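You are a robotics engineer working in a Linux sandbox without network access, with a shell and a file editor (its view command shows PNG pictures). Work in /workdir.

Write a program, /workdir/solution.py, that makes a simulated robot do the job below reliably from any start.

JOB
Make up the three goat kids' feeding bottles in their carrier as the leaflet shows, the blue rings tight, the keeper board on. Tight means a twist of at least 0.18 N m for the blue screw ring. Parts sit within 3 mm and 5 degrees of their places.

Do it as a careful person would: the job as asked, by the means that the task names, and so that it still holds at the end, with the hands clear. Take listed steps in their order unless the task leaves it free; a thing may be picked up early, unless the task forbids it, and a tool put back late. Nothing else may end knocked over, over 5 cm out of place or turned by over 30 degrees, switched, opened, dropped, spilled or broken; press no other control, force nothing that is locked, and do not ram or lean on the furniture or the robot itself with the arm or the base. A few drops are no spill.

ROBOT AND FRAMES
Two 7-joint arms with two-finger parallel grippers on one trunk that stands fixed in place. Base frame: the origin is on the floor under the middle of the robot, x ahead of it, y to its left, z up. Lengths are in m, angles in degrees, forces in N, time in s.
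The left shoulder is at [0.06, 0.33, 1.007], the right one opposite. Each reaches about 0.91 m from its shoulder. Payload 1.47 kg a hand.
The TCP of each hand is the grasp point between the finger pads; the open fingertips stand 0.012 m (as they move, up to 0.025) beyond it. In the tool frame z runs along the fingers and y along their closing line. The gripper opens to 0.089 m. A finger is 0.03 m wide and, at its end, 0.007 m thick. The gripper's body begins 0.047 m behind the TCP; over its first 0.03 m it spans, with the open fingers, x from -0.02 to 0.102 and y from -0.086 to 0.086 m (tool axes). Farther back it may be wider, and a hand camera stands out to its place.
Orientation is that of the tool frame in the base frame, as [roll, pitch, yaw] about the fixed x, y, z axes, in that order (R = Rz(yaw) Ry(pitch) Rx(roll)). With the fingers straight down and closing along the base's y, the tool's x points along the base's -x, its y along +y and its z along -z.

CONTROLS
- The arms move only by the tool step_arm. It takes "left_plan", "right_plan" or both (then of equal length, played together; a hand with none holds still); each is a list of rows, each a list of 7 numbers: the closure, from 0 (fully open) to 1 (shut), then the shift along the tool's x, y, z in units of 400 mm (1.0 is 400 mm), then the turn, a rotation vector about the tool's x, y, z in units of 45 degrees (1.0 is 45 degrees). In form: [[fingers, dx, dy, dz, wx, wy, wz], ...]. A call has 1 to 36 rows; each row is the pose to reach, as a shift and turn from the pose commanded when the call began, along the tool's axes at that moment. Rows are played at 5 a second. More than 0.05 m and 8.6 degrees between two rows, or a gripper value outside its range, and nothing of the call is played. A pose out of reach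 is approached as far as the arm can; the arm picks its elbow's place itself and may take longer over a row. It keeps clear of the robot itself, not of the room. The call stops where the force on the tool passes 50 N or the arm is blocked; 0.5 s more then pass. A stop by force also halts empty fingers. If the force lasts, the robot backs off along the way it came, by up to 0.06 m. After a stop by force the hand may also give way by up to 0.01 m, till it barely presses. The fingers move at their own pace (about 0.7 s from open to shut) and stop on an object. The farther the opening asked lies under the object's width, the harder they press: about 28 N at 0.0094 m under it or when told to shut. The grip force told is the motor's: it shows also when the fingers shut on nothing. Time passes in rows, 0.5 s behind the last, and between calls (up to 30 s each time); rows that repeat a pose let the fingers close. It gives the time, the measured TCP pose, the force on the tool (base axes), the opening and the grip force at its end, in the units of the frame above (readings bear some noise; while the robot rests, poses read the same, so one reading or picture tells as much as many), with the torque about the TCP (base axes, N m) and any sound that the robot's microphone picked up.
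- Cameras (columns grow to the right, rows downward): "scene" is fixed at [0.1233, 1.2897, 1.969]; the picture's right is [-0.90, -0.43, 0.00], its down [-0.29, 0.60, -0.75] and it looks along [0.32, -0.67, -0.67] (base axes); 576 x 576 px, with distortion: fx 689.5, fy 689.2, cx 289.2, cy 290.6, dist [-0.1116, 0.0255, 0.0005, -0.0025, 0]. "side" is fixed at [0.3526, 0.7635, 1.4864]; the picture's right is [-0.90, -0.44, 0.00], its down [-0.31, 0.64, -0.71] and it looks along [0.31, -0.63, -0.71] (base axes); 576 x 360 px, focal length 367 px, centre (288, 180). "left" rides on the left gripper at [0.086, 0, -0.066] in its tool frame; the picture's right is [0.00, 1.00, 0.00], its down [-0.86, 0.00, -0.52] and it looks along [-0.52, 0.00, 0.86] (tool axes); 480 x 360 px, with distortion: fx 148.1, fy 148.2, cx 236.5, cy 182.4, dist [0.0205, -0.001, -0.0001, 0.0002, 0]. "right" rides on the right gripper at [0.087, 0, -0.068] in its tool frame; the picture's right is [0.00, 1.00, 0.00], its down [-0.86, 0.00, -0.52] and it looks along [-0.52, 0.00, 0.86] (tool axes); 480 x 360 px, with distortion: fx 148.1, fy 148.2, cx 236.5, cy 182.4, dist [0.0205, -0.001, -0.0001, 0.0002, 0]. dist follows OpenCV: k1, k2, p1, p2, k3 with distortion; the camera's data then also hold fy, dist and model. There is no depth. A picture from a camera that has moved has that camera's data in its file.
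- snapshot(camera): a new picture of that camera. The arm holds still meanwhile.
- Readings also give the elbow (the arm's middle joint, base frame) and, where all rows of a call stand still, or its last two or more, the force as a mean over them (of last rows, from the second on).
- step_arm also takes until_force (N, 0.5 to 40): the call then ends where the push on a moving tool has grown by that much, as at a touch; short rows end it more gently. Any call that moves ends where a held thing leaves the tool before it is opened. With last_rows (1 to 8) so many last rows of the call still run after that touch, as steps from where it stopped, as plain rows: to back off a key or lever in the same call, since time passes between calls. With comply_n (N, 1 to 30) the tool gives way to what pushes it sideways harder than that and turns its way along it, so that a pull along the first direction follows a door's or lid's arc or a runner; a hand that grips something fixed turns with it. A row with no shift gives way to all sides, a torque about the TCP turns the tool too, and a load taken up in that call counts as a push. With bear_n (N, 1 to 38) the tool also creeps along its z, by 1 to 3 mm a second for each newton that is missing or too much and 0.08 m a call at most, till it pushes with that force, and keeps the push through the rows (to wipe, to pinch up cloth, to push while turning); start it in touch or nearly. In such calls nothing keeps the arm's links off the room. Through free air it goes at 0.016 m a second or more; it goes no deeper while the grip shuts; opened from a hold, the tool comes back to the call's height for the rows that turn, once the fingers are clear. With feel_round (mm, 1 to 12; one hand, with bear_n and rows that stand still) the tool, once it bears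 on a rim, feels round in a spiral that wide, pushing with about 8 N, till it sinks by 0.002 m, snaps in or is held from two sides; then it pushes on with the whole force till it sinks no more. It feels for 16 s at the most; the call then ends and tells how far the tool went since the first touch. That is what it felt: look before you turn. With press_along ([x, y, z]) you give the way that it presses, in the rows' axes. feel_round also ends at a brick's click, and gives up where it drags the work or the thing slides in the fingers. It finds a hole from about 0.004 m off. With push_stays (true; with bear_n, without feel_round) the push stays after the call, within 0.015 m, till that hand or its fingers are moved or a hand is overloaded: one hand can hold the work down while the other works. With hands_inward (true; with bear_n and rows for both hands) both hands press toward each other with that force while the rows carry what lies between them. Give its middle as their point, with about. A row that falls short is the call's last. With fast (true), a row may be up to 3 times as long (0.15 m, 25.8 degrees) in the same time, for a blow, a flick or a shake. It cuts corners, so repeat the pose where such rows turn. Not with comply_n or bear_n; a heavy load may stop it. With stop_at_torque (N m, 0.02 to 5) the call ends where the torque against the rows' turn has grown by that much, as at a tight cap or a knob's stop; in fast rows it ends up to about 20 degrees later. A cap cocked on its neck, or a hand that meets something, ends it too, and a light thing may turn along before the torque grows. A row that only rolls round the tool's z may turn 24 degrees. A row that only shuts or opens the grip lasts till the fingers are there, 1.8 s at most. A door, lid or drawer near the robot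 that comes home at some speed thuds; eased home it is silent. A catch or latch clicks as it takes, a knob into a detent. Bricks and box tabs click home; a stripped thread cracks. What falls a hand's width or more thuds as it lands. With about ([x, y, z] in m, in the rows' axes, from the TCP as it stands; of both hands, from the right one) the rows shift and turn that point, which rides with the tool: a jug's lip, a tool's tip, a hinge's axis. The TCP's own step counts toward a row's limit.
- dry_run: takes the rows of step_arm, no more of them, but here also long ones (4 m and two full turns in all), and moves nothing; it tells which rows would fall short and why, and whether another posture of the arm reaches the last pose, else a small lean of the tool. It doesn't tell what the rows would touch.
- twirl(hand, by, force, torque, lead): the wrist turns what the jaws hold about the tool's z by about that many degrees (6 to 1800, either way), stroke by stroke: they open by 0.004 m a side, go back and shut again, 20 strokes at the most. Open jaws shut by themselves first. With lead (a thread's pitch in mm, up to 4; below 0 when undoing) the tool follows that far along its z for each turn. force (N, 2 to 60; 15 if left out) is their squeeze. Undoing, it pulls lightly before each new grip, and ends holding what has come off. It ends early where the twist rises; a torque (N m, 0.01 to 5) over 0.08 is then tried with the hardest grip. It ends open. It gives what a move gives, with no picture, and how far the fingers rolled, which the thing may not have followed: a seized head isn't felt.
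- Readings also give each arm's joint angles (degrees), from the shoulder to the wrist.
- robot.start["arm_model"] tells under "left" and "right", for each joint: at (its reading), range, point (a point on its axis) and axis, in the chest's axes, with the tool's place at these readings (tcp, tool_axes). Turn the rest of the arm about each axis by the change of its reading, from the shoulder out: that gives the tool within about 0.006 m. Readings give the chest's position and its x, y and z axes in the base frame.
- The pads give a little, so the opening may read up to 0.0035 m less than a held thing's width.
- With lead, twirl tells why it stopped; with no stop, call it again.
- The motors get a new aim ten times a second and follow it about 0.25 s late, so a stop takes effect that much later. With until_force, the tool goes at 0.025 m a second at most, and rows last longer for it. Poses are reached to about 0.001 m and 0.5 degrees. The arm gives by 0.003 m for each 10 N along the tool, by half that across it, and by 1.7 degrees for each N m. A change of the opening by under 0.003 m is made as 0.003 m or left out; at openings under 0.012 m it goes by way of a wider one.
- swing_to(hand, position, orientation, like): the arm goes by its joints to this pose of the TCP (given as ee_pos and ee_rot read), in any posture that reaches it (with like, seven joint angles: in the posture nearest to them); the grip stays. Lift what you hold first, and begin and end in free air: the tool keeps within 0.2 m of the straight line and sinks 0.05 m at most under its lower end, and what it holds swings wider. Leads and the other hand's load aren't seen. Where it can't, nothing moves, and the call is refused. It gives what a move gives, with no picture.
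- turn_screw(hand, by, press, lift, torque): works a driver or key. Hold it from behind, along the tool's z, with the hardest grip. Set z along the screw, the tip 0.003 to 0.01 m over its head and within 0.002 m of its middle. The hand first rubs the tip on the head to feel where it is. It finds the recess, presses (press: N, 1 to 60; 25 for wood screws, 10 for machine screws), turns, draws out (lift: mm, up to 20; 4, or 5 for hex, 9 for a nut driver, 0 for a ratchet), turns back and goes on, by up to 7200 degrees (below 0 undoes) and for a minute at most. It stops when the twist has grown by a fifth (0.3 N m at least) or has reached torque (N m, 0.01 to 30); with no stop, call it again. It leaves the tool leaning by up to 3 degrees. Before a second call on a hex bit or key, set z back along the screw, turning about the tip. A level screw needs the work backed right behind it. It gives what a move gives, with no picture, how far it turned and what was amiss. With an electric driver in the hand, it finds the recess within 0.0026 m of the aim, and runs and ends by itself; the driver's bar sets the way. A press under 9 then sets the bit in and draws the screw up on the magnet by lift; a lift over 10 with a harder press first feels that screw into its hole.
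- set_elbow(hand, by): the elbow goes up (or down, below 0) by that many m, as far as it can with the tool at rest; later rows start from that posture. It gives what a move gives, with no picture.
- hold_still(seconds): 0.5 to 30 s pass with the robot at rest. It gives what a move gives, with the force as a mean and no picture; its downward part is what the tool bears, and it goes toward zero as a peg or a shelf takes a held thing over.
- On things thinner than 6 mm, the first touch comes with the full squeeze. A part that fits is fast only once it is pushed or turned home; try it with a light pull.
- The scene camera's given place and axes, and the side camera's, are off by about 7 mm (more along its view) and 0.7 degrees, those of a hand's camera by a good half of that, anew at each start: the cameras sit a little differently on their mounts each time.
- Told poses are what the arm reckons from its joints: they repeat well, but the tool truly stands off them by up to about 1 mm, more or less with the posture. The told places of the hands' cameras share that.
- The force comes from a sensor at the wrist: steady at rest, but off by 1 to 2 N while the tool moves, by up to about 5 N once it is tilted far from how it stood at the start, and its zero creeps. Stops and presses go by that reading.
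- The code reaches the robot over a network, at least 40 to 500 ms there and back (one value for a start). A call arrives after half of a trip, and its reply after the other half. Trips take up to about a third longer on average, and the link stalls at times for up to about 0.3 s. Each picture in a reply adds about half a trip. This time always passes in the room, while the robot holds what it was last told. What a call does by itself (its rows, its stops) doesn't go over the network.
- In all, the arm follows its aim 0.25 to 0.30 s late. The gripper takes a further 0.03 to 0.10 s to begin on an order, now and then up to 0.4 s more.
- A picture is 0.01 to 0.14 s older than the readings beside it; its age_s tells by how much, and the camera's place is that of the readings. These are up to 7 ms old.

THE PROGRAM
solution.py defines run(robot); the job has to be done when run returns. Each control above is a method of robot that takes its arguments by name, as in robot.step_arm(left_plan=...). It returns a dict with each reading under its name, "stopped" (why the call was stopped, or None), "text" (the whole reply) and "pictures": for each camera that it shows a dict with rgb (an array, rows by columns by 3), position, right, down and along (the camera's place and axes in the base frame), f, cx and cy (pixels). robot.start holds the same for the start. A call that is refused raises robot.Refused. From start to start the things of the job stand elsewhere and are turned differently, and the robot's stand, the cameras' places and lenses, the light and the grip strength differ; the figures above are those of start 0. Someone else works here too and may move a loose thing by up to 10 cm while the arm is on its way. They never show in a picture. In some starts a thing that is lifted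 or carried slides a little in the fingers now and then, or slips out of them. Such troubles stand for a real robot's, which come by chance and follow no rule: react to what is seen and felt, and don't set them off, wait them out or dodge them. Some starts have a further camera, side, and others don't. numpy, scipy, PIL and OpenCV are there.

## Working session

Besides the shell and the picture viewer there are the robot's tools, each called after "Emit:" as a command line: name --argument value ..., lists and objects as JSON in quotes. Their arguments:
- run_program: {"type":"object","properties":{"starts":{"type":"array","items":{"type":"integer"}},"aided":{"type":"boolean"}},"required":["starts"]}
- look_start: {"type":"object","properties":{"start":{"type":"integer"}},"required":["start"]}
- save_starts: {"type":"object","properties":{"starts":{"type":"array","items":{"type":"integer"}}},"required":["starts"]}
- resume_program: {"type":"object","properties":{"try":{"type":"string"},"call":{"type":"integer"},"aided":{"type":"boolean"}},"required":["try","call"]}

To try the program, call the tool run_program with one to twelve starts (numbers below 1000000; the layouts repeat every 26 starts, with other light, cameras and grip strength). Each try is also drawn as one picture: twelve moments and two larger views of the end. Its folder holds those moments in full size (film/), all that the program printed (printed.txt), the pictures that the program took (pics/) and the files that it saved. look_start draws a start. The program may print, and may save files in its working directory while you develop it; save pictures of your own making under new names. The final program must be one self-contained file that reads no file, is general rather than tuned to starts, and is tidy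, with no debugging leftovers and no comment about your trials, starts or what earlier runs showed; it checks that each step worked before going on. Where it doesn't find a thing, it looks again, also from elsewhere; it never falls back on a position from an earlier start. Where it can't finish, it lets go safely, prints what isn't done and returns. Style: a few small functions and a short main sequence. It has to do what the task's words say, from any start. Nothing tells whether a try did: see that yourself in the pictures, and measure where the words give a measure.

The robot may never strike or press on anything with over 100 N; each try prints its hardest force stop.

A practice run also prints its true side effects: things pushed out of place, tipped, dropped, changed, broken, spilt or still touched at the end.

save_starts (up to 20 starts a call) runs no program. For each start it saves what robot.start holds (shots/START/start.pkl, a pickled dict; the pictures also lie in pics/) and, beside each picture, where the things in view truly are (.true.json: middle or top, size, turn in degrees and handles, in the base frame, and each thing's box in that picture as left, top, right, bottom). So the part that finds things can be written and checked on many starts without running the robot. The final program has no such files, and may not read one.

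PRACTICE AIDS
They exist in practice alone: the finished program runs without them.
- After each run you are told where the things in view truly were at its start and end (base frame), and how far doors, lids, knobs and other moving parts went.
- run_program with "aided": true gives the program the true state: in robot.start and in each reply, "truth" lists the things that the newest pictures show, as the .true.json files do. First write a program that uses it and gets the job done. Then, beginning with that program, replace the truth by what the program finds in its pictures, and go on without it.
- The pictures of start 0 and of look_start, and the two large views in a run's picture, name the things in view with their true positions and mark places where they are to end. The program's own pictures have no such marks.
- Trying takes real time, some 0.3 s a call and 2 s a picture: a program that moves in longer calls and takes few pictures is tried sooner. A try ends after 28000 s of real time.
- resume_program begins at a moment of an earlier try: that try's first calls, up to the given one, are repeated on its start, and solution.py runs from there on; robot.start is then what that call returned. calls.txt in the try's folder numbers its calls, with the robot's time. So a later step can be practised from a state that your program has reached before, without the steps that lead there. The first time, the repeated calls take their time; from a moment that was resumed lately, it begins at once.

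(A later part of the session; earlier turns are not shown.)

View /workdir/tmp/m0.png

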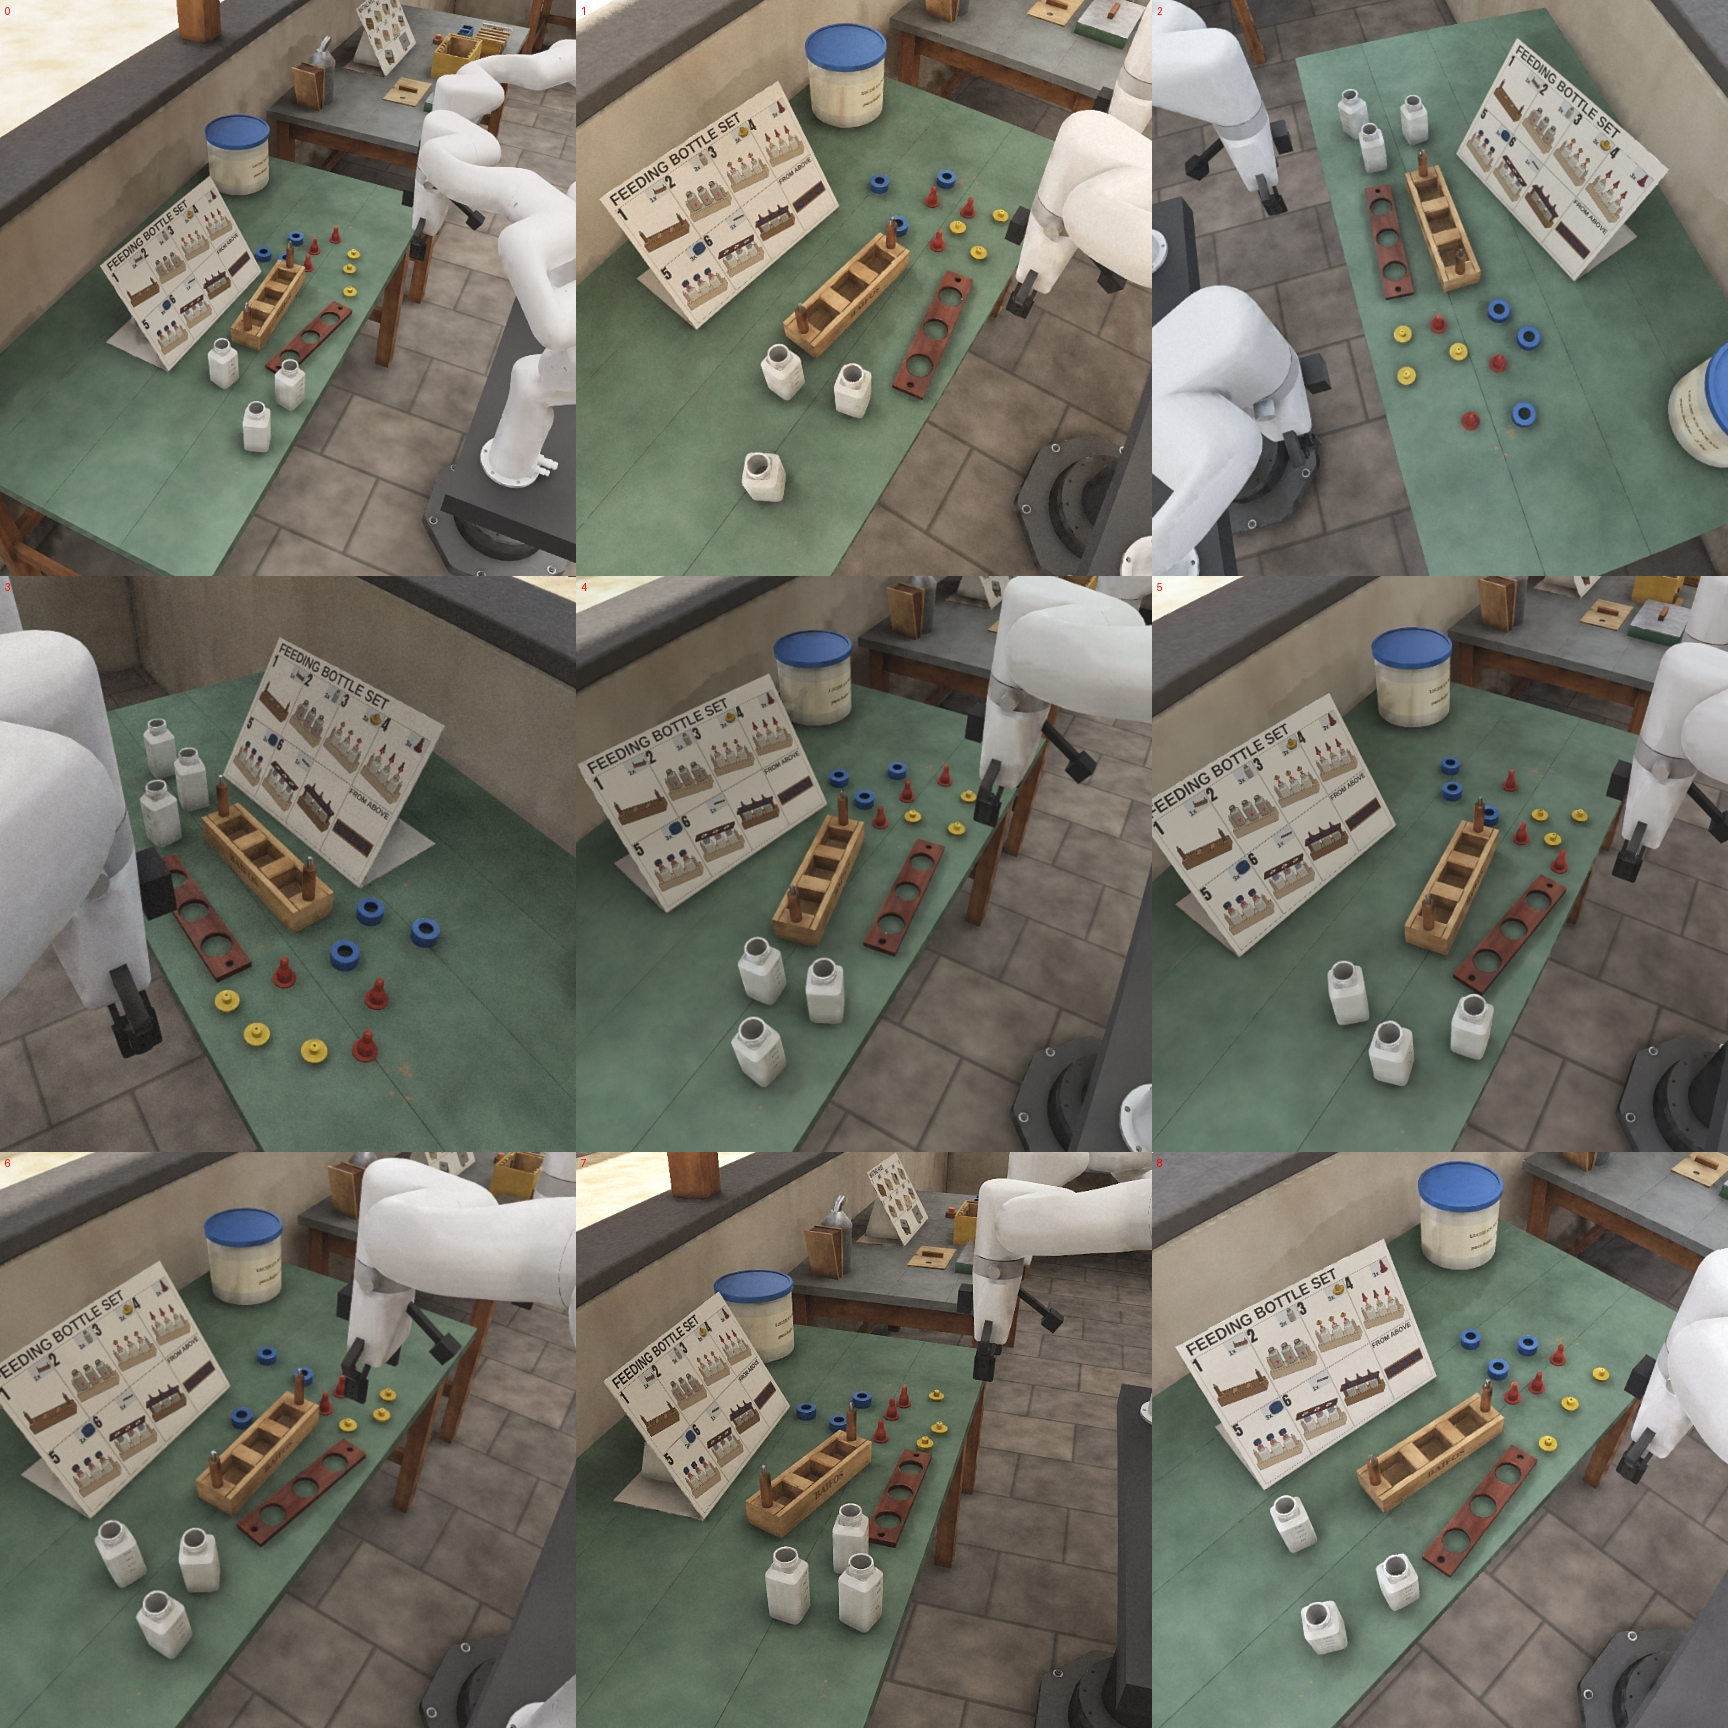

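View /workdir/tmp/m1.png

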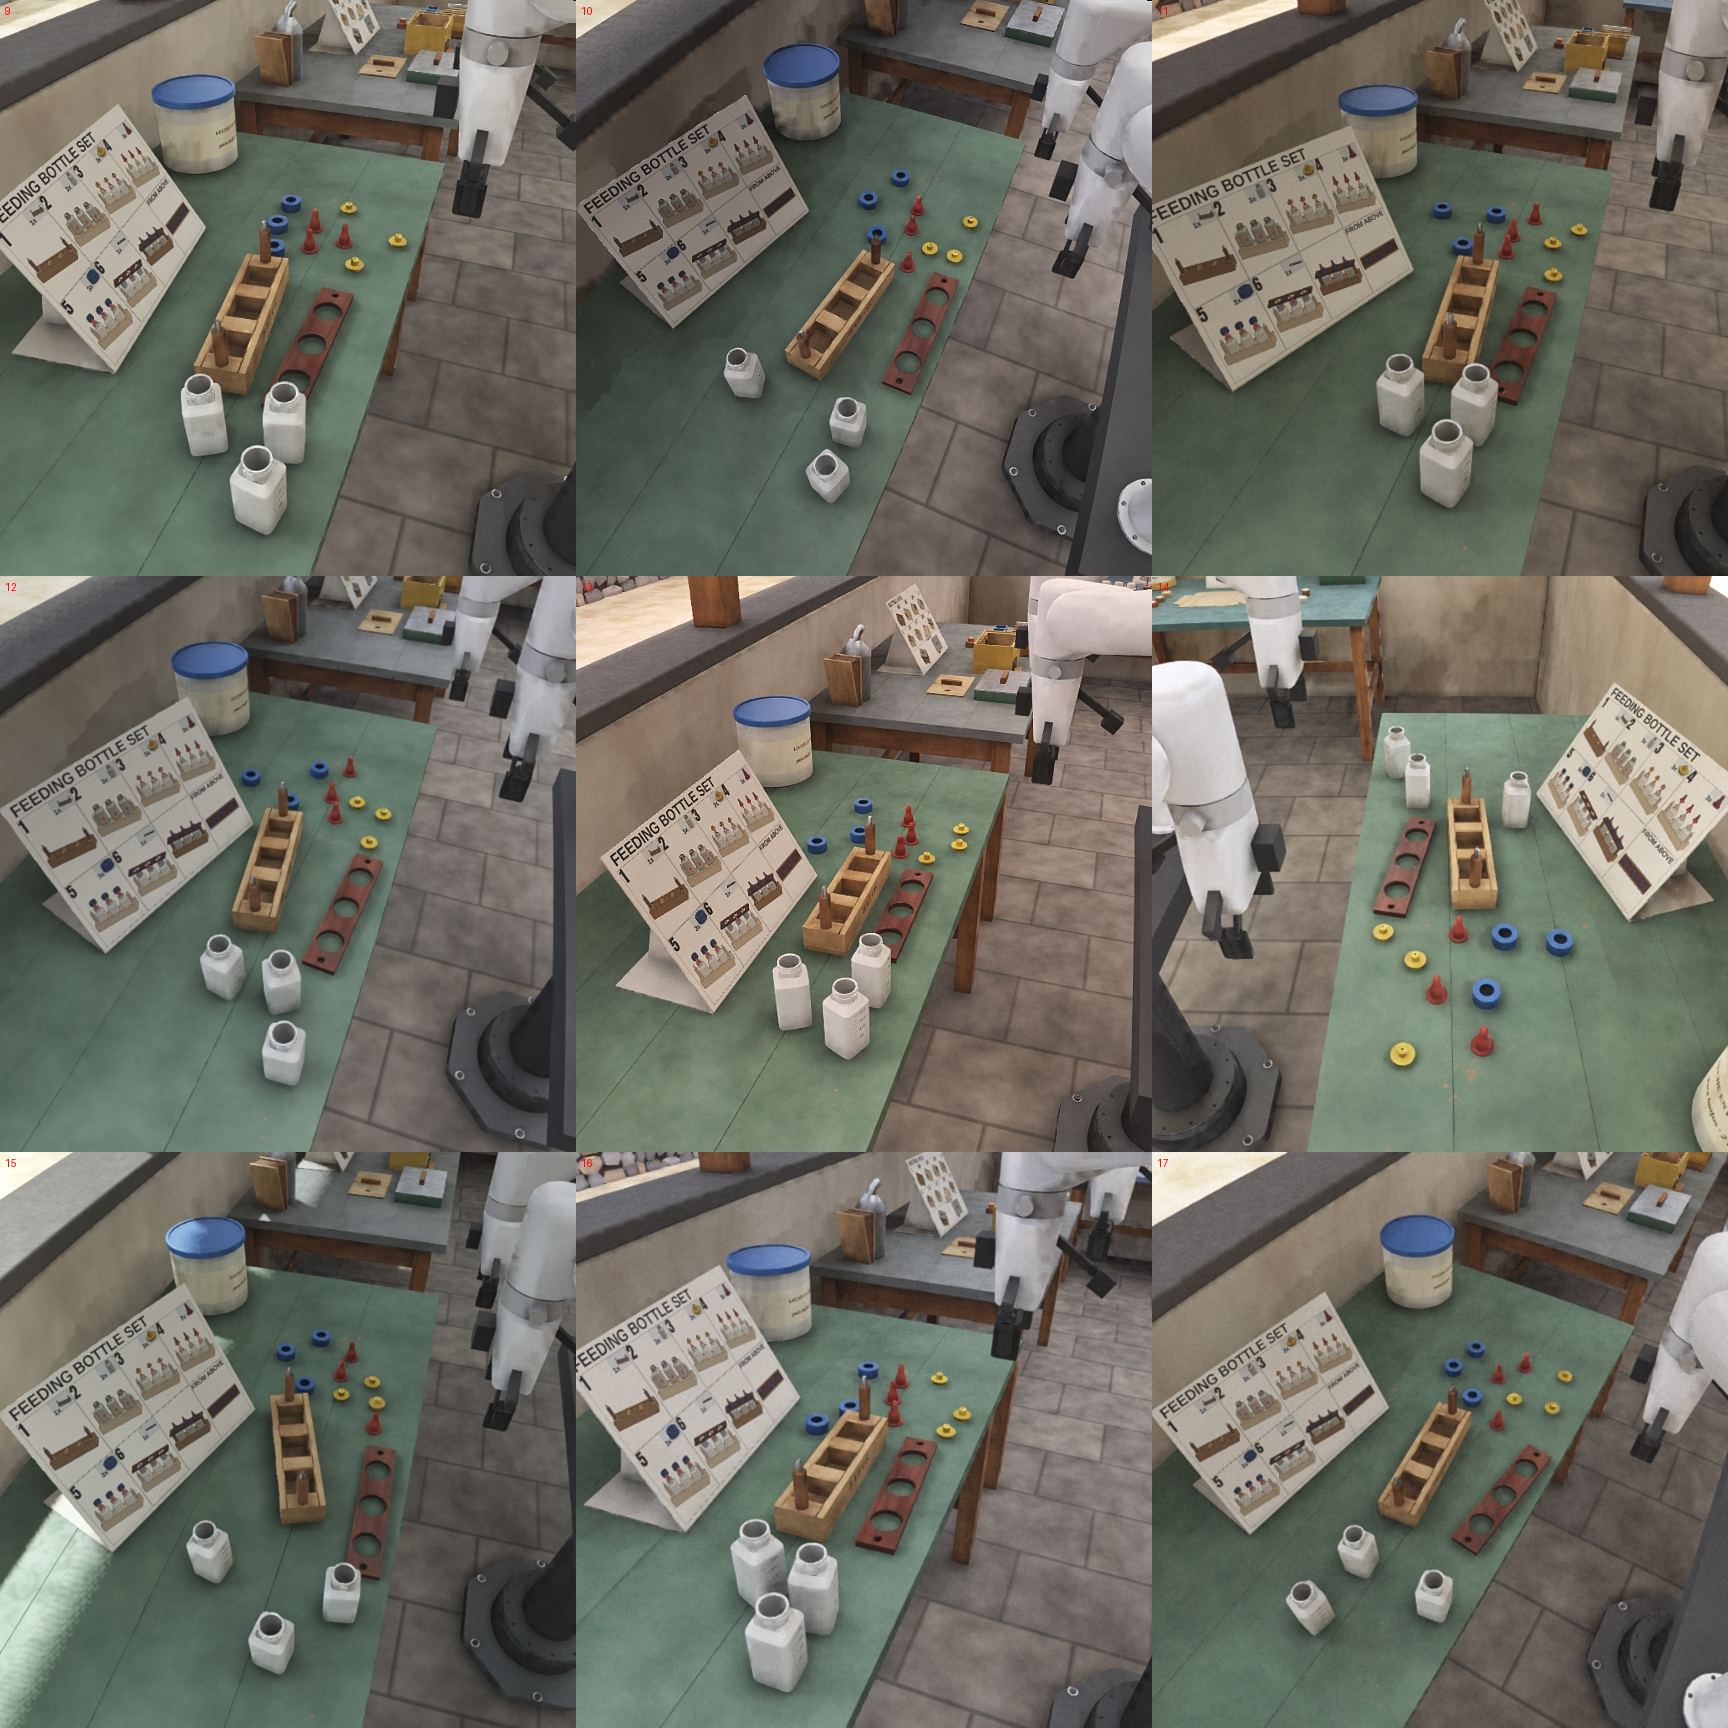

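View /workdir/tmp/m2.png

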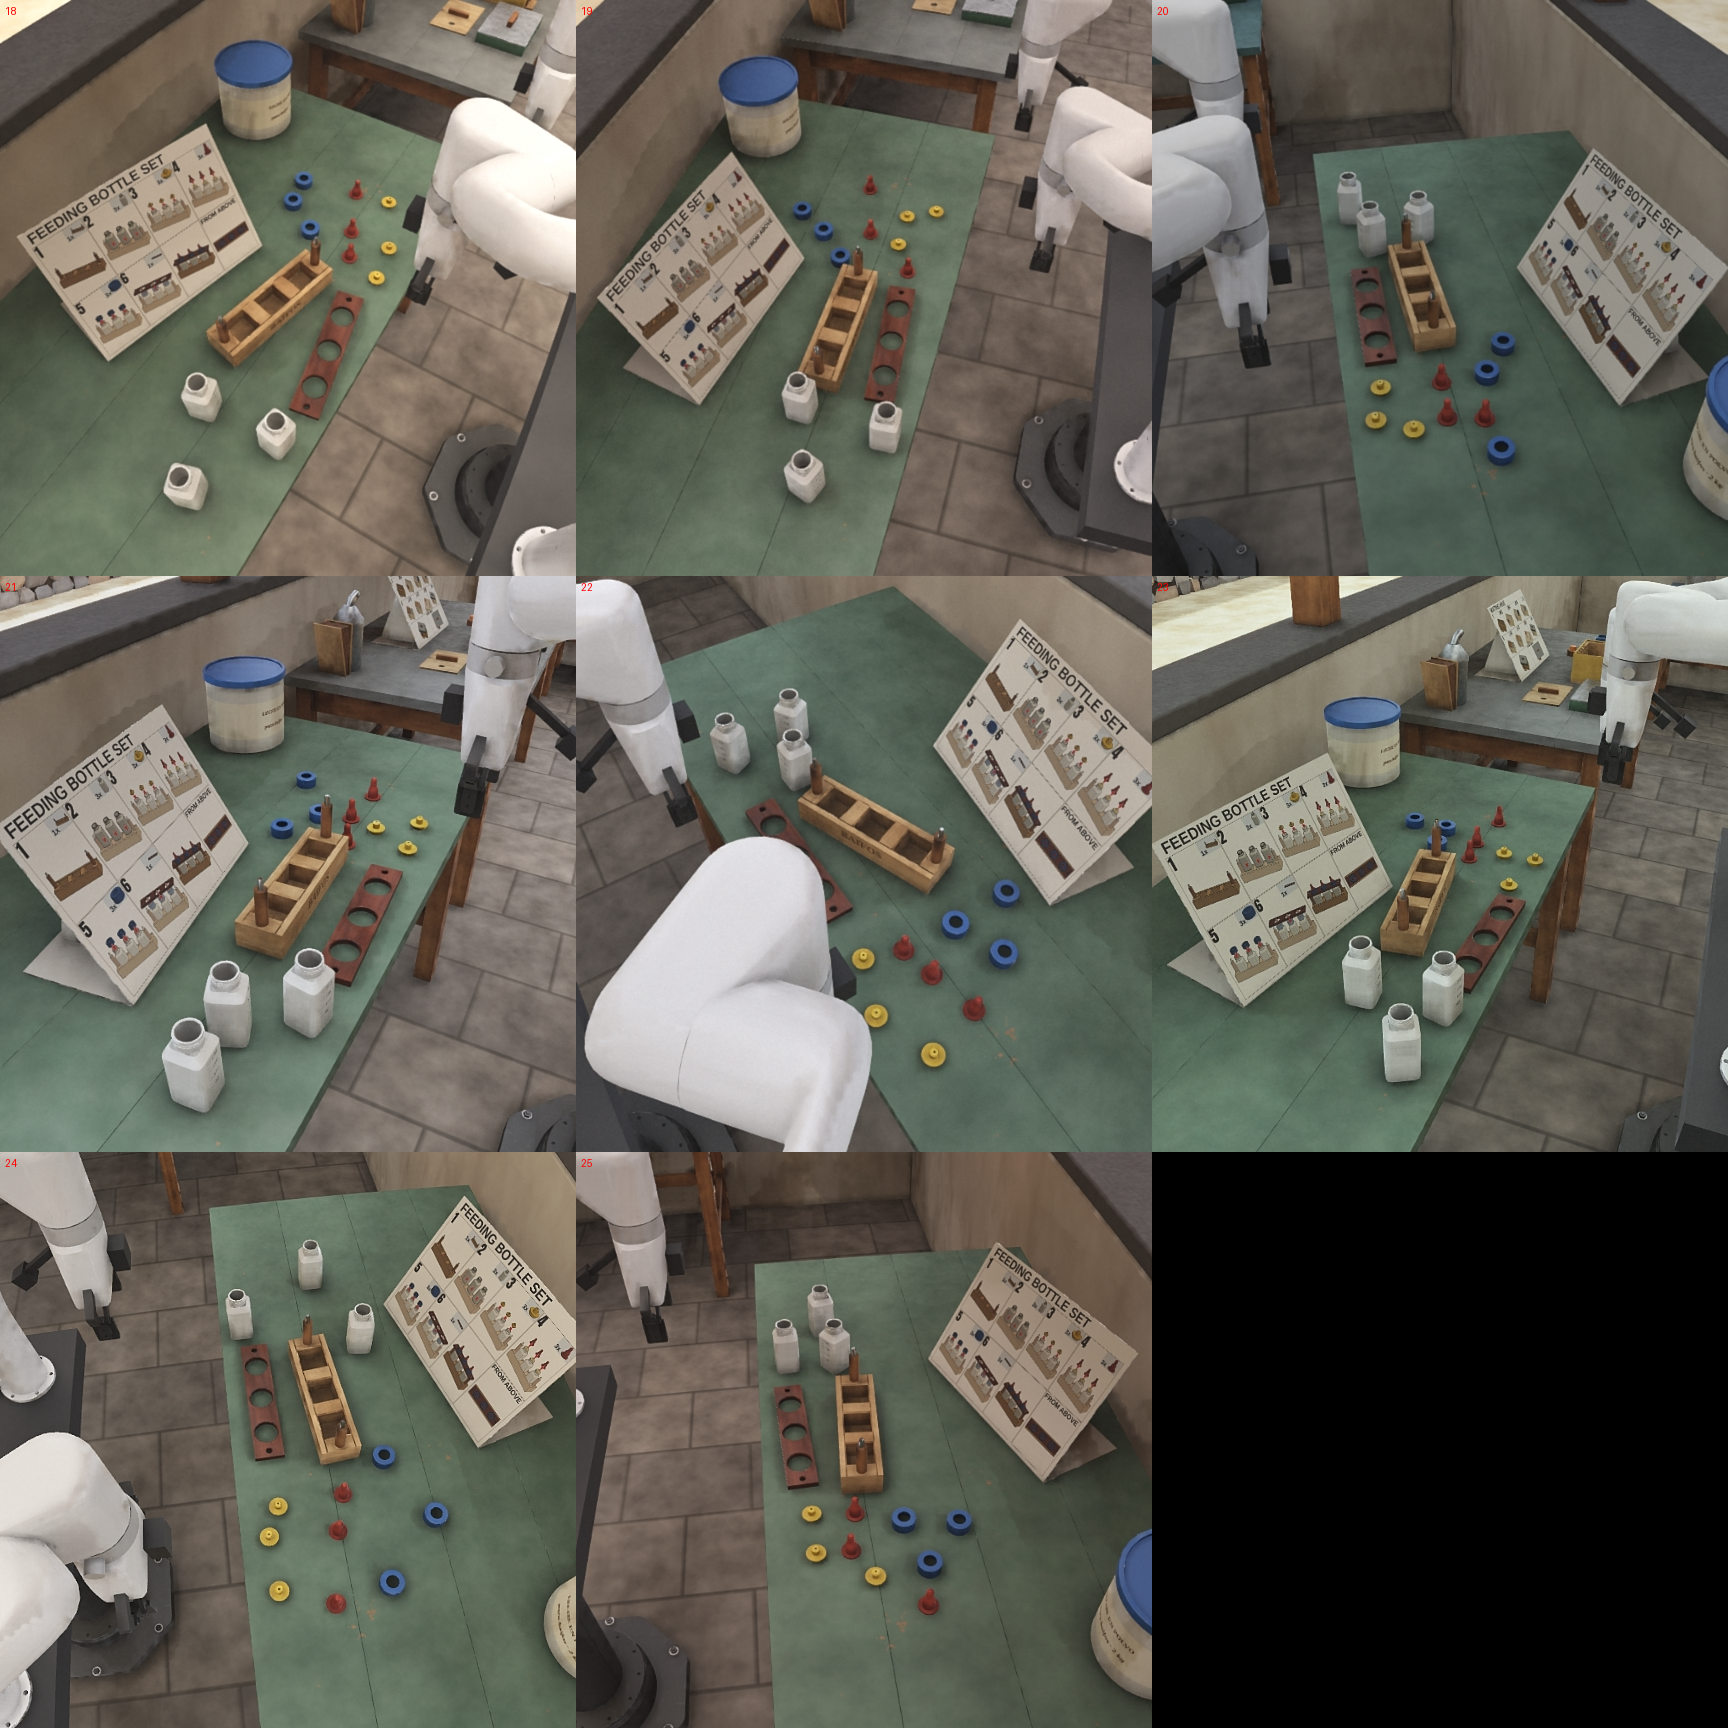

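```bash
cd /workdir; cat > tmp/stats.py <<'E'
import json,pickle,glob,numpy as np,collections
S=collections.defaultdict(list)
cams=[]
for i in range(26):
    d=pickle.load(open(f'/workdir/shots/{i}/start.pkl','rb'))
    th={}
    for f in glob.glob(f'/workdir/shots/{i}/pics/*.true.json'):
        for t in json.load(open(f))['things']:
            th[(t['name'],tuple(t['centre']))]=t
    T=list(th.values())
    for t in T: S[t['name']].append(t['centre'][:2]+[t['yaw']])
    sm=[t for t in T if t['size'][0]<0.05]; P=np.array([t['centre'][:2] for t in sm]); D=np.linalg.norm(P[:,None]-P[None],axis=2)+np.eye(len(P))
    b=np.array([t['centre'][:2] for t in T if 'square' in t['name']]); Db=np.linalg.norm(b[:,None]-b[None],axis=2)+np.eye(3)
    p=d['pictures']['left']; q=d['pictures']['right']
    print(i,len(T),'minsmall %.3f minbottle %.3f'%(D.min(),Db.min()),p['f'],p['cx'],p['cy'],q['cx'],q['cy'],p['dist'][:2],d['left_opening'], d['left_joint angles'], d['right_joint angles'])
for k,v in S.items():
    v=np.array(v); print(k,v.min(0),v.max(0))
E
python3 tmp/stats.py
python3 - <<'E'
import cv2,numpy as np
im=cv2.imread('/workdir/shots/1/pics/000_scene.png')
src=np.float32([[4,193],[201,82],[262,206],[120,329]])
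dst=np.float32([[0,0],[1500,0],[1500,1000],[0,1000]])
cv2.imwrite('/workdir/tmp/a.png',cv2.warpPerspective(im,cv2.getPerspectiveTransform(src,dst),(1500,1000),flags=cv2.INTER_CUBIC))
E
```

```text
0 14 minsmall 0.063 minbottle 0.135 148.1 236.5 182.4 236.5 182.4 [ 0.0205 -0.001 ] 0.0889 [61.0, -27.2, -22.7, 117.6, -10.2, 87.8, -139.0] [81.4, -27.8, -49.1, 123.0, -21.2, 77.0, -139.3]
1 14 minsmall 0.058 minbottle 0.126 148.1 236.5 182.4 236.5 182.4 [ 0.0205 -0.001 ] 0.0888 [40.2, -9.6, -12.5, 119.8, -2.2, 69.5, -151.3] [81.8, -26.6, -49.8, 123.2, -20.7, 75.7, -139.4]
2 14 minsmall 0.070 minbottle 0.120 148.1 236.5 182.4 236.5 182.4 [ 0.0205 -0.001 ] 0.089 [39.0, -16.7, -14.8, 123.5, -4.4, 72.6, -153.9] [79.5, -32.9, -45.8, 120.1, -23.1, 84.7, -138.9]
3 14 minsmall 0.069 minbottle 0.114 148.1 236.5 182.4 236.5 182.4 [ 0.0205 -0.001 ] 0.0887 [38.3, -19.4, -15.7, 127.0, -5.4, 71.8, -154.9] [77.6, -36.9, -43.5, 120.2, -24.4, 88.6, -139.0]
4 14 minsmall 0.071 minbottle 0.108 148.1 236.5 182.4 236.5 182.4 [ 0.0205 -0.001 ] 0.0887 [67.2, -15.4, -36.7, 114.8, -9.3, 77.8, -146.5] [75.7, -39.5, -44.0, 125.9, -26.4, 85.2, -138.7]
5 14 minsmall 0.065 minbottle 0.122 148.1 236.5 182.4 236.5 182.4 [ 0.0205 -0.001 ] 0.0888 [39.0, -16.9, -14.9, 123.5, -4.4, 72.9, -153.9] [82.8, -22.5, -50.8, 122.1, -18.1, 73.4, -140.4]
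6 14 minsmall 0.065 minbottle 0.111 148.1 236.5 182.4 236.5 182.4 [ 0.0205 -0.001 ] 0.0889 [20.4, -0.4, 6.0, 104.5, 0.1, 75.9, -153.6] [63.8, -29.9, -25.1, 120.5, -12.3, 87.1, -137.6]
7 14 minsmall 0.063 minbottle 0.111 148.1 236.5 182.4 236.5 182.4 [ 0.0205 -0.001 ] 0.0889 [58.1, -10.2, -28.1, 113.6, -4.9, 75.5, -148.3] [92.6, -44.1, -57.6, 118.7, -36.0, 89.0, -135.3]
8 14 minsmall 0.059 minbottle 0.132 148.1 236.5 182.4 236.5 182.4 [ 0.0205 -0.001 ] 0.0889 [51.3, -18.0, -13.5, 118.8, -4.2, 78.8, -140.7] [59.1, -25.5, -21.3, 119.8, -9.1, 84.3, -139.4]
9 14 minsmall 0.072 minbottle 0.100 148.1 236.5 182.4 236.5 182.4 [ 0.0205 -0.001 ] 0.0888 [38.2, -18.7, -14.5, 116.8, -4.6, 81.3, -154.8] [82.9, -22.4, -50.5, 121.1, -17.8, 74.3, -140.4]
10 14 minsmall 0.058 minbottle 0.096 148.1 236.5 182.4 236.5 182.4 [ 0.0205 -0.001 ] 0.0887 [61.1, -23.9, -22.4, 118.4, -8.9, 83.9, -138.5] [95.8, -38.3, -62.5, 122.8, -34.0, 79.4, -133.3]
11 14 minsmall 0.067 minbottle 0.102 148.1 236.5 182.4 236.5 182.4 [ 0.0205 -0.001 ] 0.0888 [39.4, -15.6, -14.2, 117.4, -3.9, 77.7, -153.4] [64.0, -29.6, -25.2, 120.4, -12.2, 87.1, -137.5]
12 14 minsmall 0.062 minbottle 0.097 148.1 236.5 182.4 236.5 182.4 [ 0.0205 -0.001 ] 0.0888 [53.5, -24.0, -16.8, 118.7, -6.9, 84.4, -141.3] [88.3, -36.3, -62.9, 121.1, -32.5, 79.3, -142.5]
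13 14 minsmall 0.062 minbottle 0.101 148.1 236.5 182.4 236.5 182.4 [ 0.0205 -0.001 ] 0.0887 [60.9, -21.8, -22.1, 119.9, -8.2, 80.6, -138.4] [81.0, -29.7, -45.8, 114.4, -20.9, 87.4, -139.6]
14 14 minsmall 0.073 minbottle 0.138 148.1 236.5 182.4 236.5 182.4 [ 0.0205 -0.001 ] 0.0888 [39.2, -15.6, -13.9, 114.8, -3.7, 80.5, -153.5] [93.5, -37.6, -62.4, 121.8, -33.4, 79.7, -136.4]
15 14 minsmall 0.067 minbottle 0.127 148.1 236.5 182.4 236.5 182.4 [ 0.0205 -0.001 ] 0.0888 [38.4, -19.4, -15.1, 121.2, -5.1, 77.7, -154.8] [82.7, -23.3, -51.3, 124.3, -19.0, 71.8, -140.2]
16 14 minsmall 0.071 minbottle 0.084 148.1 236.5 182.4 236.5 182.4 [ 0.0205 -0.001 ] 0.0888 [42.6, -11.3, -14.8, 114.1, -2.9, 76.7, -151.3] [57.6, -25.8, -20.1, 118.0, -8.6, 86.4, -140.1]
17 14 minsmall 0.080 minbottle 0.127 148.1 236.5 182.4 236.5 182.4 [ 0.0205 -0.001 ] 0.0888 [61.1, -27.3, -22.8, 118.1, -10.3, 87.4, -138.9] [62.8, -34.2, -24.7, 122.2, -13.6, 89.5, -137.9]
18 14 minsmall 0.073 minbottle 0.152 148.1 236.5 182.4 236.5 182.4 [ 0.0205 -0.001 ] 0.0889 [48.3, -9.0, -18.8, 111.1, -2.9, 77.5, -149.8] [77.9, -36.3, -43.4, 118.6, -24.0, 89.6, -139.2]
19 14 minsmall 0.073 minbottle 0.155 148.1 236.5 182.4 236.5 182.4 [ 0.0205 -0.001 ] 0.0887 [61.1, -29.6, -23.0, 118.8, -11.2, 88.7, -139.1] [92.3, -43.5, -54.9, 118.1, -34.3, 90.5, -133.8]
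20 14 minsmall 0.063 minbottle 0.111 148.1 236.5 182.4 236.5 182.4 [ 0.0205 -0.001 ] 0.0887 [53.3, -21.5, -16.1, 117.8, -5.9, 82.9, -140.9] [76.9, -37.3, -44.3, 123.6, -25.2, 85.4, -138.8]
21 14 minsmall 0.064 minbottle 0.095 148.1 236.5 182.4 236.5 182.4 [ 0.0205 -0.001 ] 0.089 [39.4, -15.3, -14.3, 121.4, -3.9, 73.4, -153.3] [93.7, -38.7, -53.9, 110.4, -30.4, 94.2, -135.7]
22 14 minsmall 0.061 minbottle 0.117 148.1 236.5 182.4 236.5 182.4 [ 0.0205 -0.001 ] 0.0888 [39.1, -15.8, -14.6, 123.9, -4.2, 71.5, -153.7] [79.1, -34.3, -46.1, 122.9, -24.3, 83.2, -138.6]
23 14 minsmall 0.067 minbottle 0.132 148.1 236.5 182.4 236.5 182.4 [ 0.0205 -0.001 ] 0.0887 [50.2, -16.2, -11.8, 112.2, -3.3, 83.7, -140.8] [82.4, -24.8, -51.1, 124.9, -20.0, 72.3, -139.7]
24 14 minsmall 0.063 minbottle 0.222 148.1 236.5 182.4 236.5 182.4 [ 0.0205 -0.001 ] 0.0887 [61.0, -26.6, -22.6, 117.1, -9.9, 87.8, -139.0] [75.7, -39.1, -43.5, 124.4, -25.8, 86.5, -139.0]
25 14 minsmall 0.062 minbottle 0.107 148.1 236.5 182.4 236.5 182.4 [ 0.0205 -0.001 ] 0.0888 [60.2, -18.8, -20.5, 112.0, -6.5, 85.7, -138.8] [-54.6, -15.3, 7.7, 114.2, 2.0, 81.0, 132.6]
wooden bottle carrier [   0.675    0.117 -107.   ] [  0.75    0.191 -68.   ]
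square feeding bottle [   0.549    0.309 -123.   ] [  0.833   0.538 -51.   ]
yellow flow valve [   0.543   -0.262 -127.   ] [ 6.83e-01  4.00e-03 -5.50e+01]
red rubber teat [   0.556   -0.251 -122.   ] [ 7.68e-01  8.00e-03 -5.40e+01]
dark keeper board [   0.553    0.116 -101.   ] [  0.614   0.202 -80.   ]
blue screw ring [  0.734  -0.252 -32.   ] [ 0.901  0.059 38.   ]
```

View /workdir/tmp/a.png

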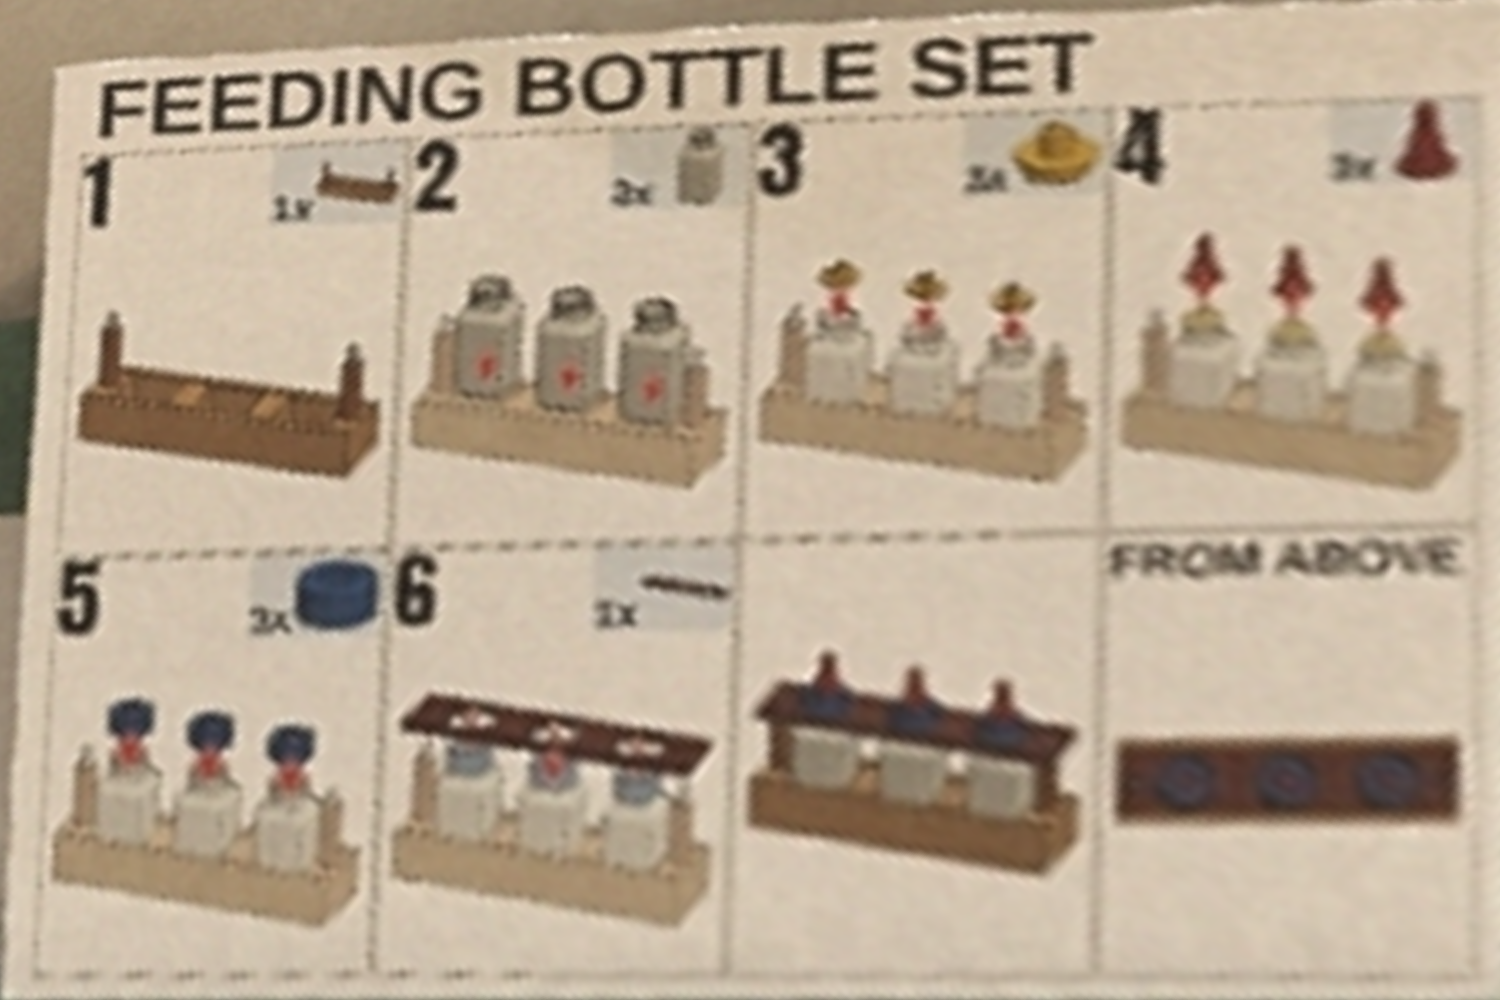

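```bash
cd /workdir; mkdir -p dev; cat > dev/base.py <<'E'
import numpy as np, cv2, pickle, time
from scipy.spatial.transform import Rotation as Rot

def pose_R(head, lean):
    h, t = np.radians([head, lean])
    z = np.array([np.sin(t)*np.cos(h), np.sin(t)*np.sin(h), -np.cos(t)])
    x = np.array([np.cos(t)*np.cos(h), np.cos(t)*np.sin(h), np.sin(t)])
    return np.column_stack([x, np.cross(z, x), z])

class Arm:
    def __init__(s, robot, side):
        s.robot, s.side, s.close = robot, side, 0.0
        s.take(robot.start)
        s.close = 1 - s.opening/0.089 if s.opening < 0.085 else 0.0
    def take(s, r):
        s.r = r
        s.p = np.array(r[s.side+'_ee_pos']); s.R = Rot.from_euler('xyz', r[s.side+'_ee_rot'], degrees=True).as_matrix()
        s.f = np.array(r[s.side+'_wrist_force']); s.m = np.array(r[s.side+'_moment']); s.opening = r[s.side+'_opening']; s.q = r[s.side+'_joint angles']
        return r
    def rows(s, way, step=0.04, turn=8.0):
        rows = []; p0, R0 = s.p, s.R
        for p, R in way:
            R = R0 if R is None else R; p = np.array(p, float)
            rv = Rot.from_matrix(R0.T @ R).as_rotvec()
            n = max(1, int(np.ceil(max(np.linalg.norm(p-p0)/step, np.degrees(np.linalg.norm(rv))/turn))))
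            for k in range(1, n+1):
                pk = p0 + (p-p0)*k/n; Rk = R0 @ Rot.from_rotvec(rv*k/n).as_matrix()
                rows.append([s.close, *(s.R.T @ (pk-s.p)/0.4), *(Rot.from_matrix(s.R.T @ Rk).as_rotvec(degrees=True)/45)])
            p0, R0 = p, R
        return [[float(v) for v in r] for r in rows]
    def go(s, p, R=None, step=0.04, turn=8.0, hold=0, **kw):
        rows = s.rows([(p, R)], step, turn); rows += [rows[-1]]*hold
        return s.take(s.robot.step_arm(**{s.side+'_plan': rows}, **kw))
    def grip(s, width, n=1):
        s.close = float(np.clip(1 - width/0.089, 0, 1))
        return s.take(s.robot.step_arm(**{s.side+'_plan': [[s.close,0,0,0,0,0,0]]*n}))
    def swing(s, p, R, like):
        return s.take(s.robot.swing_to(hand=s.side, position=[float(v) for v in p], orientation=[float(v) for v in Rot.from_matrix(R).as_euler('xyz', degrees=True)], like=like))
    def say(s, tag=''):
        print(tag, s.side, 't=%.1f'%s.r['clock'], 'p', s.p.round(4), 'f', s.f, 'm', s.m, 'open', s.opening, 'gf', s.r[s.side+'_grip_force'], 'q', s.q, 'stop', s.r['stopped'])

SHOTS = []
def snap(arm, tag, cam=None):
    r = arm.take(arm.robot.snapshot(camera=cam or arm.side))
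    SHOTS.append(dict(tag=tag, cam=cam or arm.side, pic=r['pictures'][cam or arm.side], p=arm.p, R=arm.R, opening=arm.opening, truth=r.get('truth')))
    pickle.dump(SHOTS, open('shots.pkl', 'wb'))
    return r
E
cat > dev/e1.py <<'E'
def run(robot):
    L, Rt = Arm(robot, 'left'), Arm(robot, 'right')
    T = robot.start['truth']
    print(type(T), T if not isinstance(T, list) else T[0])
    r = L.go(L.p + [0, 0.05, 0]); print(r['text']); print(list(r.keys()), list(r['pictures']))
    r = L.swing([0.52, 0.30, 1.02], pose_R(0, 25), [0, 10, 0, 90, 0, 60, 0]); print(r['text'])
    r = Rt.swing([0.52, -0.30, 1.0], pose_R(0, 25), [0, 10, 0, 90, 0, 60, 0]); Rt.say()
    r = snap(L, 'l0'); print(r['text'])
    snap(Rt, 'r0')
    snap(L, 'scene', 'scene')
    for tag, p, h, t in [('bot', [0.60, 0.42, 0.95], 10, 30), ('car', [0.68, 0.137, 0.95], 0, 30), ('car2', [0.69, 0.137, 0.89], 0, 30), ('car3', [0.66, 0.2, 0.92], -40, 30), ('board', [0.555, 0.185, 0.85], -10, 30), ('leaf', [0.74, 0.2, 0.95], 0, 70), ('back', [0.55, 0.35, 1.0], 0, 30)]:
        L.go(p, pose_R(h, t), hold=1); L.say(tag); print('  err', (L.p - p).round(4), Rot.from_matrix(pose_R(h,t).T @ L.R).as_rotvec(degrees=True).round(2)); snap(L, tag)
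    for tag, p, h, t in [('small', [0.66, -0.13, 0.90], 20, 30), ('teat', [0.67, -0.20, 0.82], 10, 30), ('valve', [0.59, -0.16, 0.81], 10, 30), ('ring', [0.77, -0.16, 0.83], 10, 35), ('back', [0.55, -0.2, 0.95], 10, 35)]:
        Rt.go(p, pose_R(h, t), hold=1); Rt.say(tag); print('  err', (Rt.p - p).round(4), Rot.from_matrix(pose_R(h,t).T @ Rt.R).as_rotvec(degrees=True).round(2)); snap(Rt, tag)
    Rt.grip(0.04); Rt.say(); snap(Rt, 'half'); Rt.grip(0); Rt.say(); snap(Rt, 'shut')
    # left hand photographs the right hand from the side
    Rt.grip(0.089); Rt.go([0.55, -0.05, 0.95], pose_R(0, 0), hold=1)
    L.go([0.50, 0.22, 0.98], pose_R(-75, 80), hold=1); L.go([0.55, 0.16, 0.97], pose_R(-90, 100), hold=1); L.say(); snap(L, 'rhand_side'); snap(Rt, 'rh')
    Rt.go([0.55, -0.05, 0.95], pose_R(-90, 0), hold=1); snap(L, 'rhand_back'); snap(Rt, 'rh2')
    Rt.grip(0.045); snap(L, 'rhand_back45'); Rt.grip(0.012); snap(L, 'rhand_back12')
E
cat dev/base.py dev/e1.py > solution.py
```

```text
(no output)
```

Emit:
run_program --starts '[0]' --aided true

```text
start 0: the program crashed; ended at 9 s after 4 calls; force stops 0; side effects: none; picture: runs/003_start0/film.png
truly, at the start (base frame, m): wooden bottle carrier middle [0.729, 0.137, 0.807], turned -87.0 degrees; square feeding bottle middle [0.555, 0.38, 0.799], turned -103.0 degrees; yellow flow valve middle [0.568, -0.014, 0.751], turned -116.0 degrees; red rubber teat middle [0.714, -0.063, 0.764], turned -65.0 degrees; square feeding bottle middle [0.565, 0.515, 0.799], turned -71.0 degrees; yellow flow valve middle [0.605, -0.1, 0.751], turned -87.0 degrees; red rubber teat middle [0.728, -0.139, 0.764], turned -98.0 degrees; square feeding bottle middle [0.718, 0.391, 0.799], turned -105.0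 degrees; yellow flow valve middle [0.619, -0.166, 0.751], turned -71.0 degrees; red rubber teat middle [0.695, -0.215, 0.764], turned -81.0 degrees; dark keeper board middle [0.592, 0.185, 0.746], turned -101.0 degrees; blue screw ring middle [0.844, -0.05, 0.751], turned 24.0 degrees; blue screw ring middle [0.776, -0.054, 0.751], turned -4.0 degrees; blue screw ring middle [0.795, -0.155, 0.751], turned -22.0 degrees
truly, at the end (base frame, m): wooden bottle carrier middle [0.729, 0.137, 0.807], turned -87.0 degrees; square feeding bottle middle [0.555, 0.38, 0.799], turned -103.0 degrees; yellow flow valve middle [0.568, -0.014, 0.751], turned -116.0 degrees; red rubber teat middle [0.714, -0.063, 0.764], turned -65.0 degrees; square feeding bottle middle [0.565, 0.515, 0.799], turned -71.0 degrees; yellow flow valve middle [0.605, -0.1, 0.751], turned -87.0 degrees; red rubber teat middle [0.728, -0.139, 0.764], turned -98.0 degrees; square feeding bottle middle [0.718, 0.391, 0.799], turned -105.0 degrees; yellow flow valve middle [0.619, -0.166, 0.751], turned -71.0 degrees; red rubber teat middle [0.695, -0.215, 0.764], turned -81.0 degrees; dark keeper board middle [0.592, 0.185, 0.746], turned -101.0 degrees; blue screw ring middle [0.844, -0.05, 0.751], turned 24.0 degrees; blue screw ring middle [0.776, -0.054, 0.751], turned -4.0 degrees; blue screw ring middle [0.795, -0.155, 0.751], turned -22.0 degrees
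.1
left_joint angles: [58.3, -33.1, -24.8, 120.8, -13.1, 89.7, -142.8]
left_elbow: [0.0161, 0.444, 1.279]
right_ee_pos: [0.4242, -0.1837, 1.0285]
right_ee_rot: [-180.0, 0.0, -179.9]
right_wrist_force: [0.4, 0.2, 0.2]
right_moment: [-0.03, 0.05, 0.0]
right_opening: 0.0889
right_grip_force: 0.0
right_joint angles: [81.4, -27.8, -49.1, 123.0, -21.2, 77.0, -139.3]
right_elbow: [0.0831, -0.4409, 1.2817]
left joints allow a turn about the tool's z of: [100.0, -360.0]
chest position: [0.0002, -0.0001, 1.0071]
chest axes: [[1.0, 0.0, -0.0001], [0.0, 1.0, 0.0], [0.0001, 0.0, 1.0]]
['stopped', 'text', 'clock', 'left_ee_pos', 'left_ee_rot', 'left_wrist_force', 'left_moment', 'left_opening', 'left_grip_force', 'left_joint angles', 'left_elbow', 'right_ee_pos', 'right_ee_rot', 'right_wrist_force', 'right_moment', 'right_opening', 'right_grip_force', 'right_joint angles', 'right_elbow', "left joints allow a turn about the tool's z of", 'chest position', 'chest axes', 'truth', 'pictures'] []
clock: 5.1
left_ee_pos: [0.5201, 0.2998, 1.0199]
left_ee_rot: [-180.0, -25.0, -0.1]
left_wrist_force: [-0.4, -0.1, -0.4]
left_moment: [0.01, -0.07, 0.01]
left_opening: 0.0889
left_grip_force: 0.1
left_joint angles: [45.5, -25.5, -37.6, 136.3, -27.9, 42.0, 24.5]
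left_elbow: [0.0208, 0.4162, 1.2891]
right_ee_pos: [0.4242, -0.1837, 1.0285]
right_ee_rot: [-180.0, 0.0, -179.9]
right_wrist_force: [0.0, -0.2, 0.1]
right_moment: [0.02, 0.0, 0.0]
right_opening: 0.0889
right_grip_force: 0.1
right_joint angles: [81.4, -27.8, -49.1, 123.0, -21.2, 77.0, -139.3]
right_elbow: [0.0831, -0.4409, 1.2817]
chest position: [0.0001, -0.0001, 1.0071]
chest axes: [[1.0, 0.0, 0.0], [0.0, 1.0, 0.0], [0.0, 0.0, 1.0]]
 right t=9.1 p [ 0.5201 -0.3004  1.0002] f [-0.3 -0.2  0.6] m [ 0.03 -0.01  0.02] open 0.0889 gf 0.2 q [44.2, -24.0, -37.7, 138.7, -27.6, 38.0, 24.3] stop None
Traceback (most recent call last):
  File "solution.py", line 55, in run
    r = snap(L, 'l0'); print(r['text'])
  File "solution.py", line 44, in snap
    r = arm.take(arm.robot.snapshot(camera=cam or arm.side))
  File "solution.py", line 17, in take
    s.p = np.array(r[s.side+'_ee_pos']); s.R = Rot.from_euler('xyz', r[s.side+'_ee_rot'], degrees=True).as_matrix()
                   ~^^^^^^^^^^^^^^^^^^
KeyError: 'left_ee_pos'
```

```bash
cd /workdir; sed -i 's/r = arm.take(arm.robot.snapshot(camera=cam or arm.side))/r = arm.robot.snapshot(camera=cam or arm.side)/' dev/base.py; sed -i "s/; print(r\['text'\]); print(list(r.keys()), list(r\['pictures'\]))//; s/\[0, 10, 0, 90, 0, 60, 0\]); print(r\['text'\])/[0, 10, 0, 90, 0, 60, 0])/; /print(type(T)/d" dev/e1.py; cat dev/base.py dev/e1.py > solution.py
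```

```text
(no output)
```

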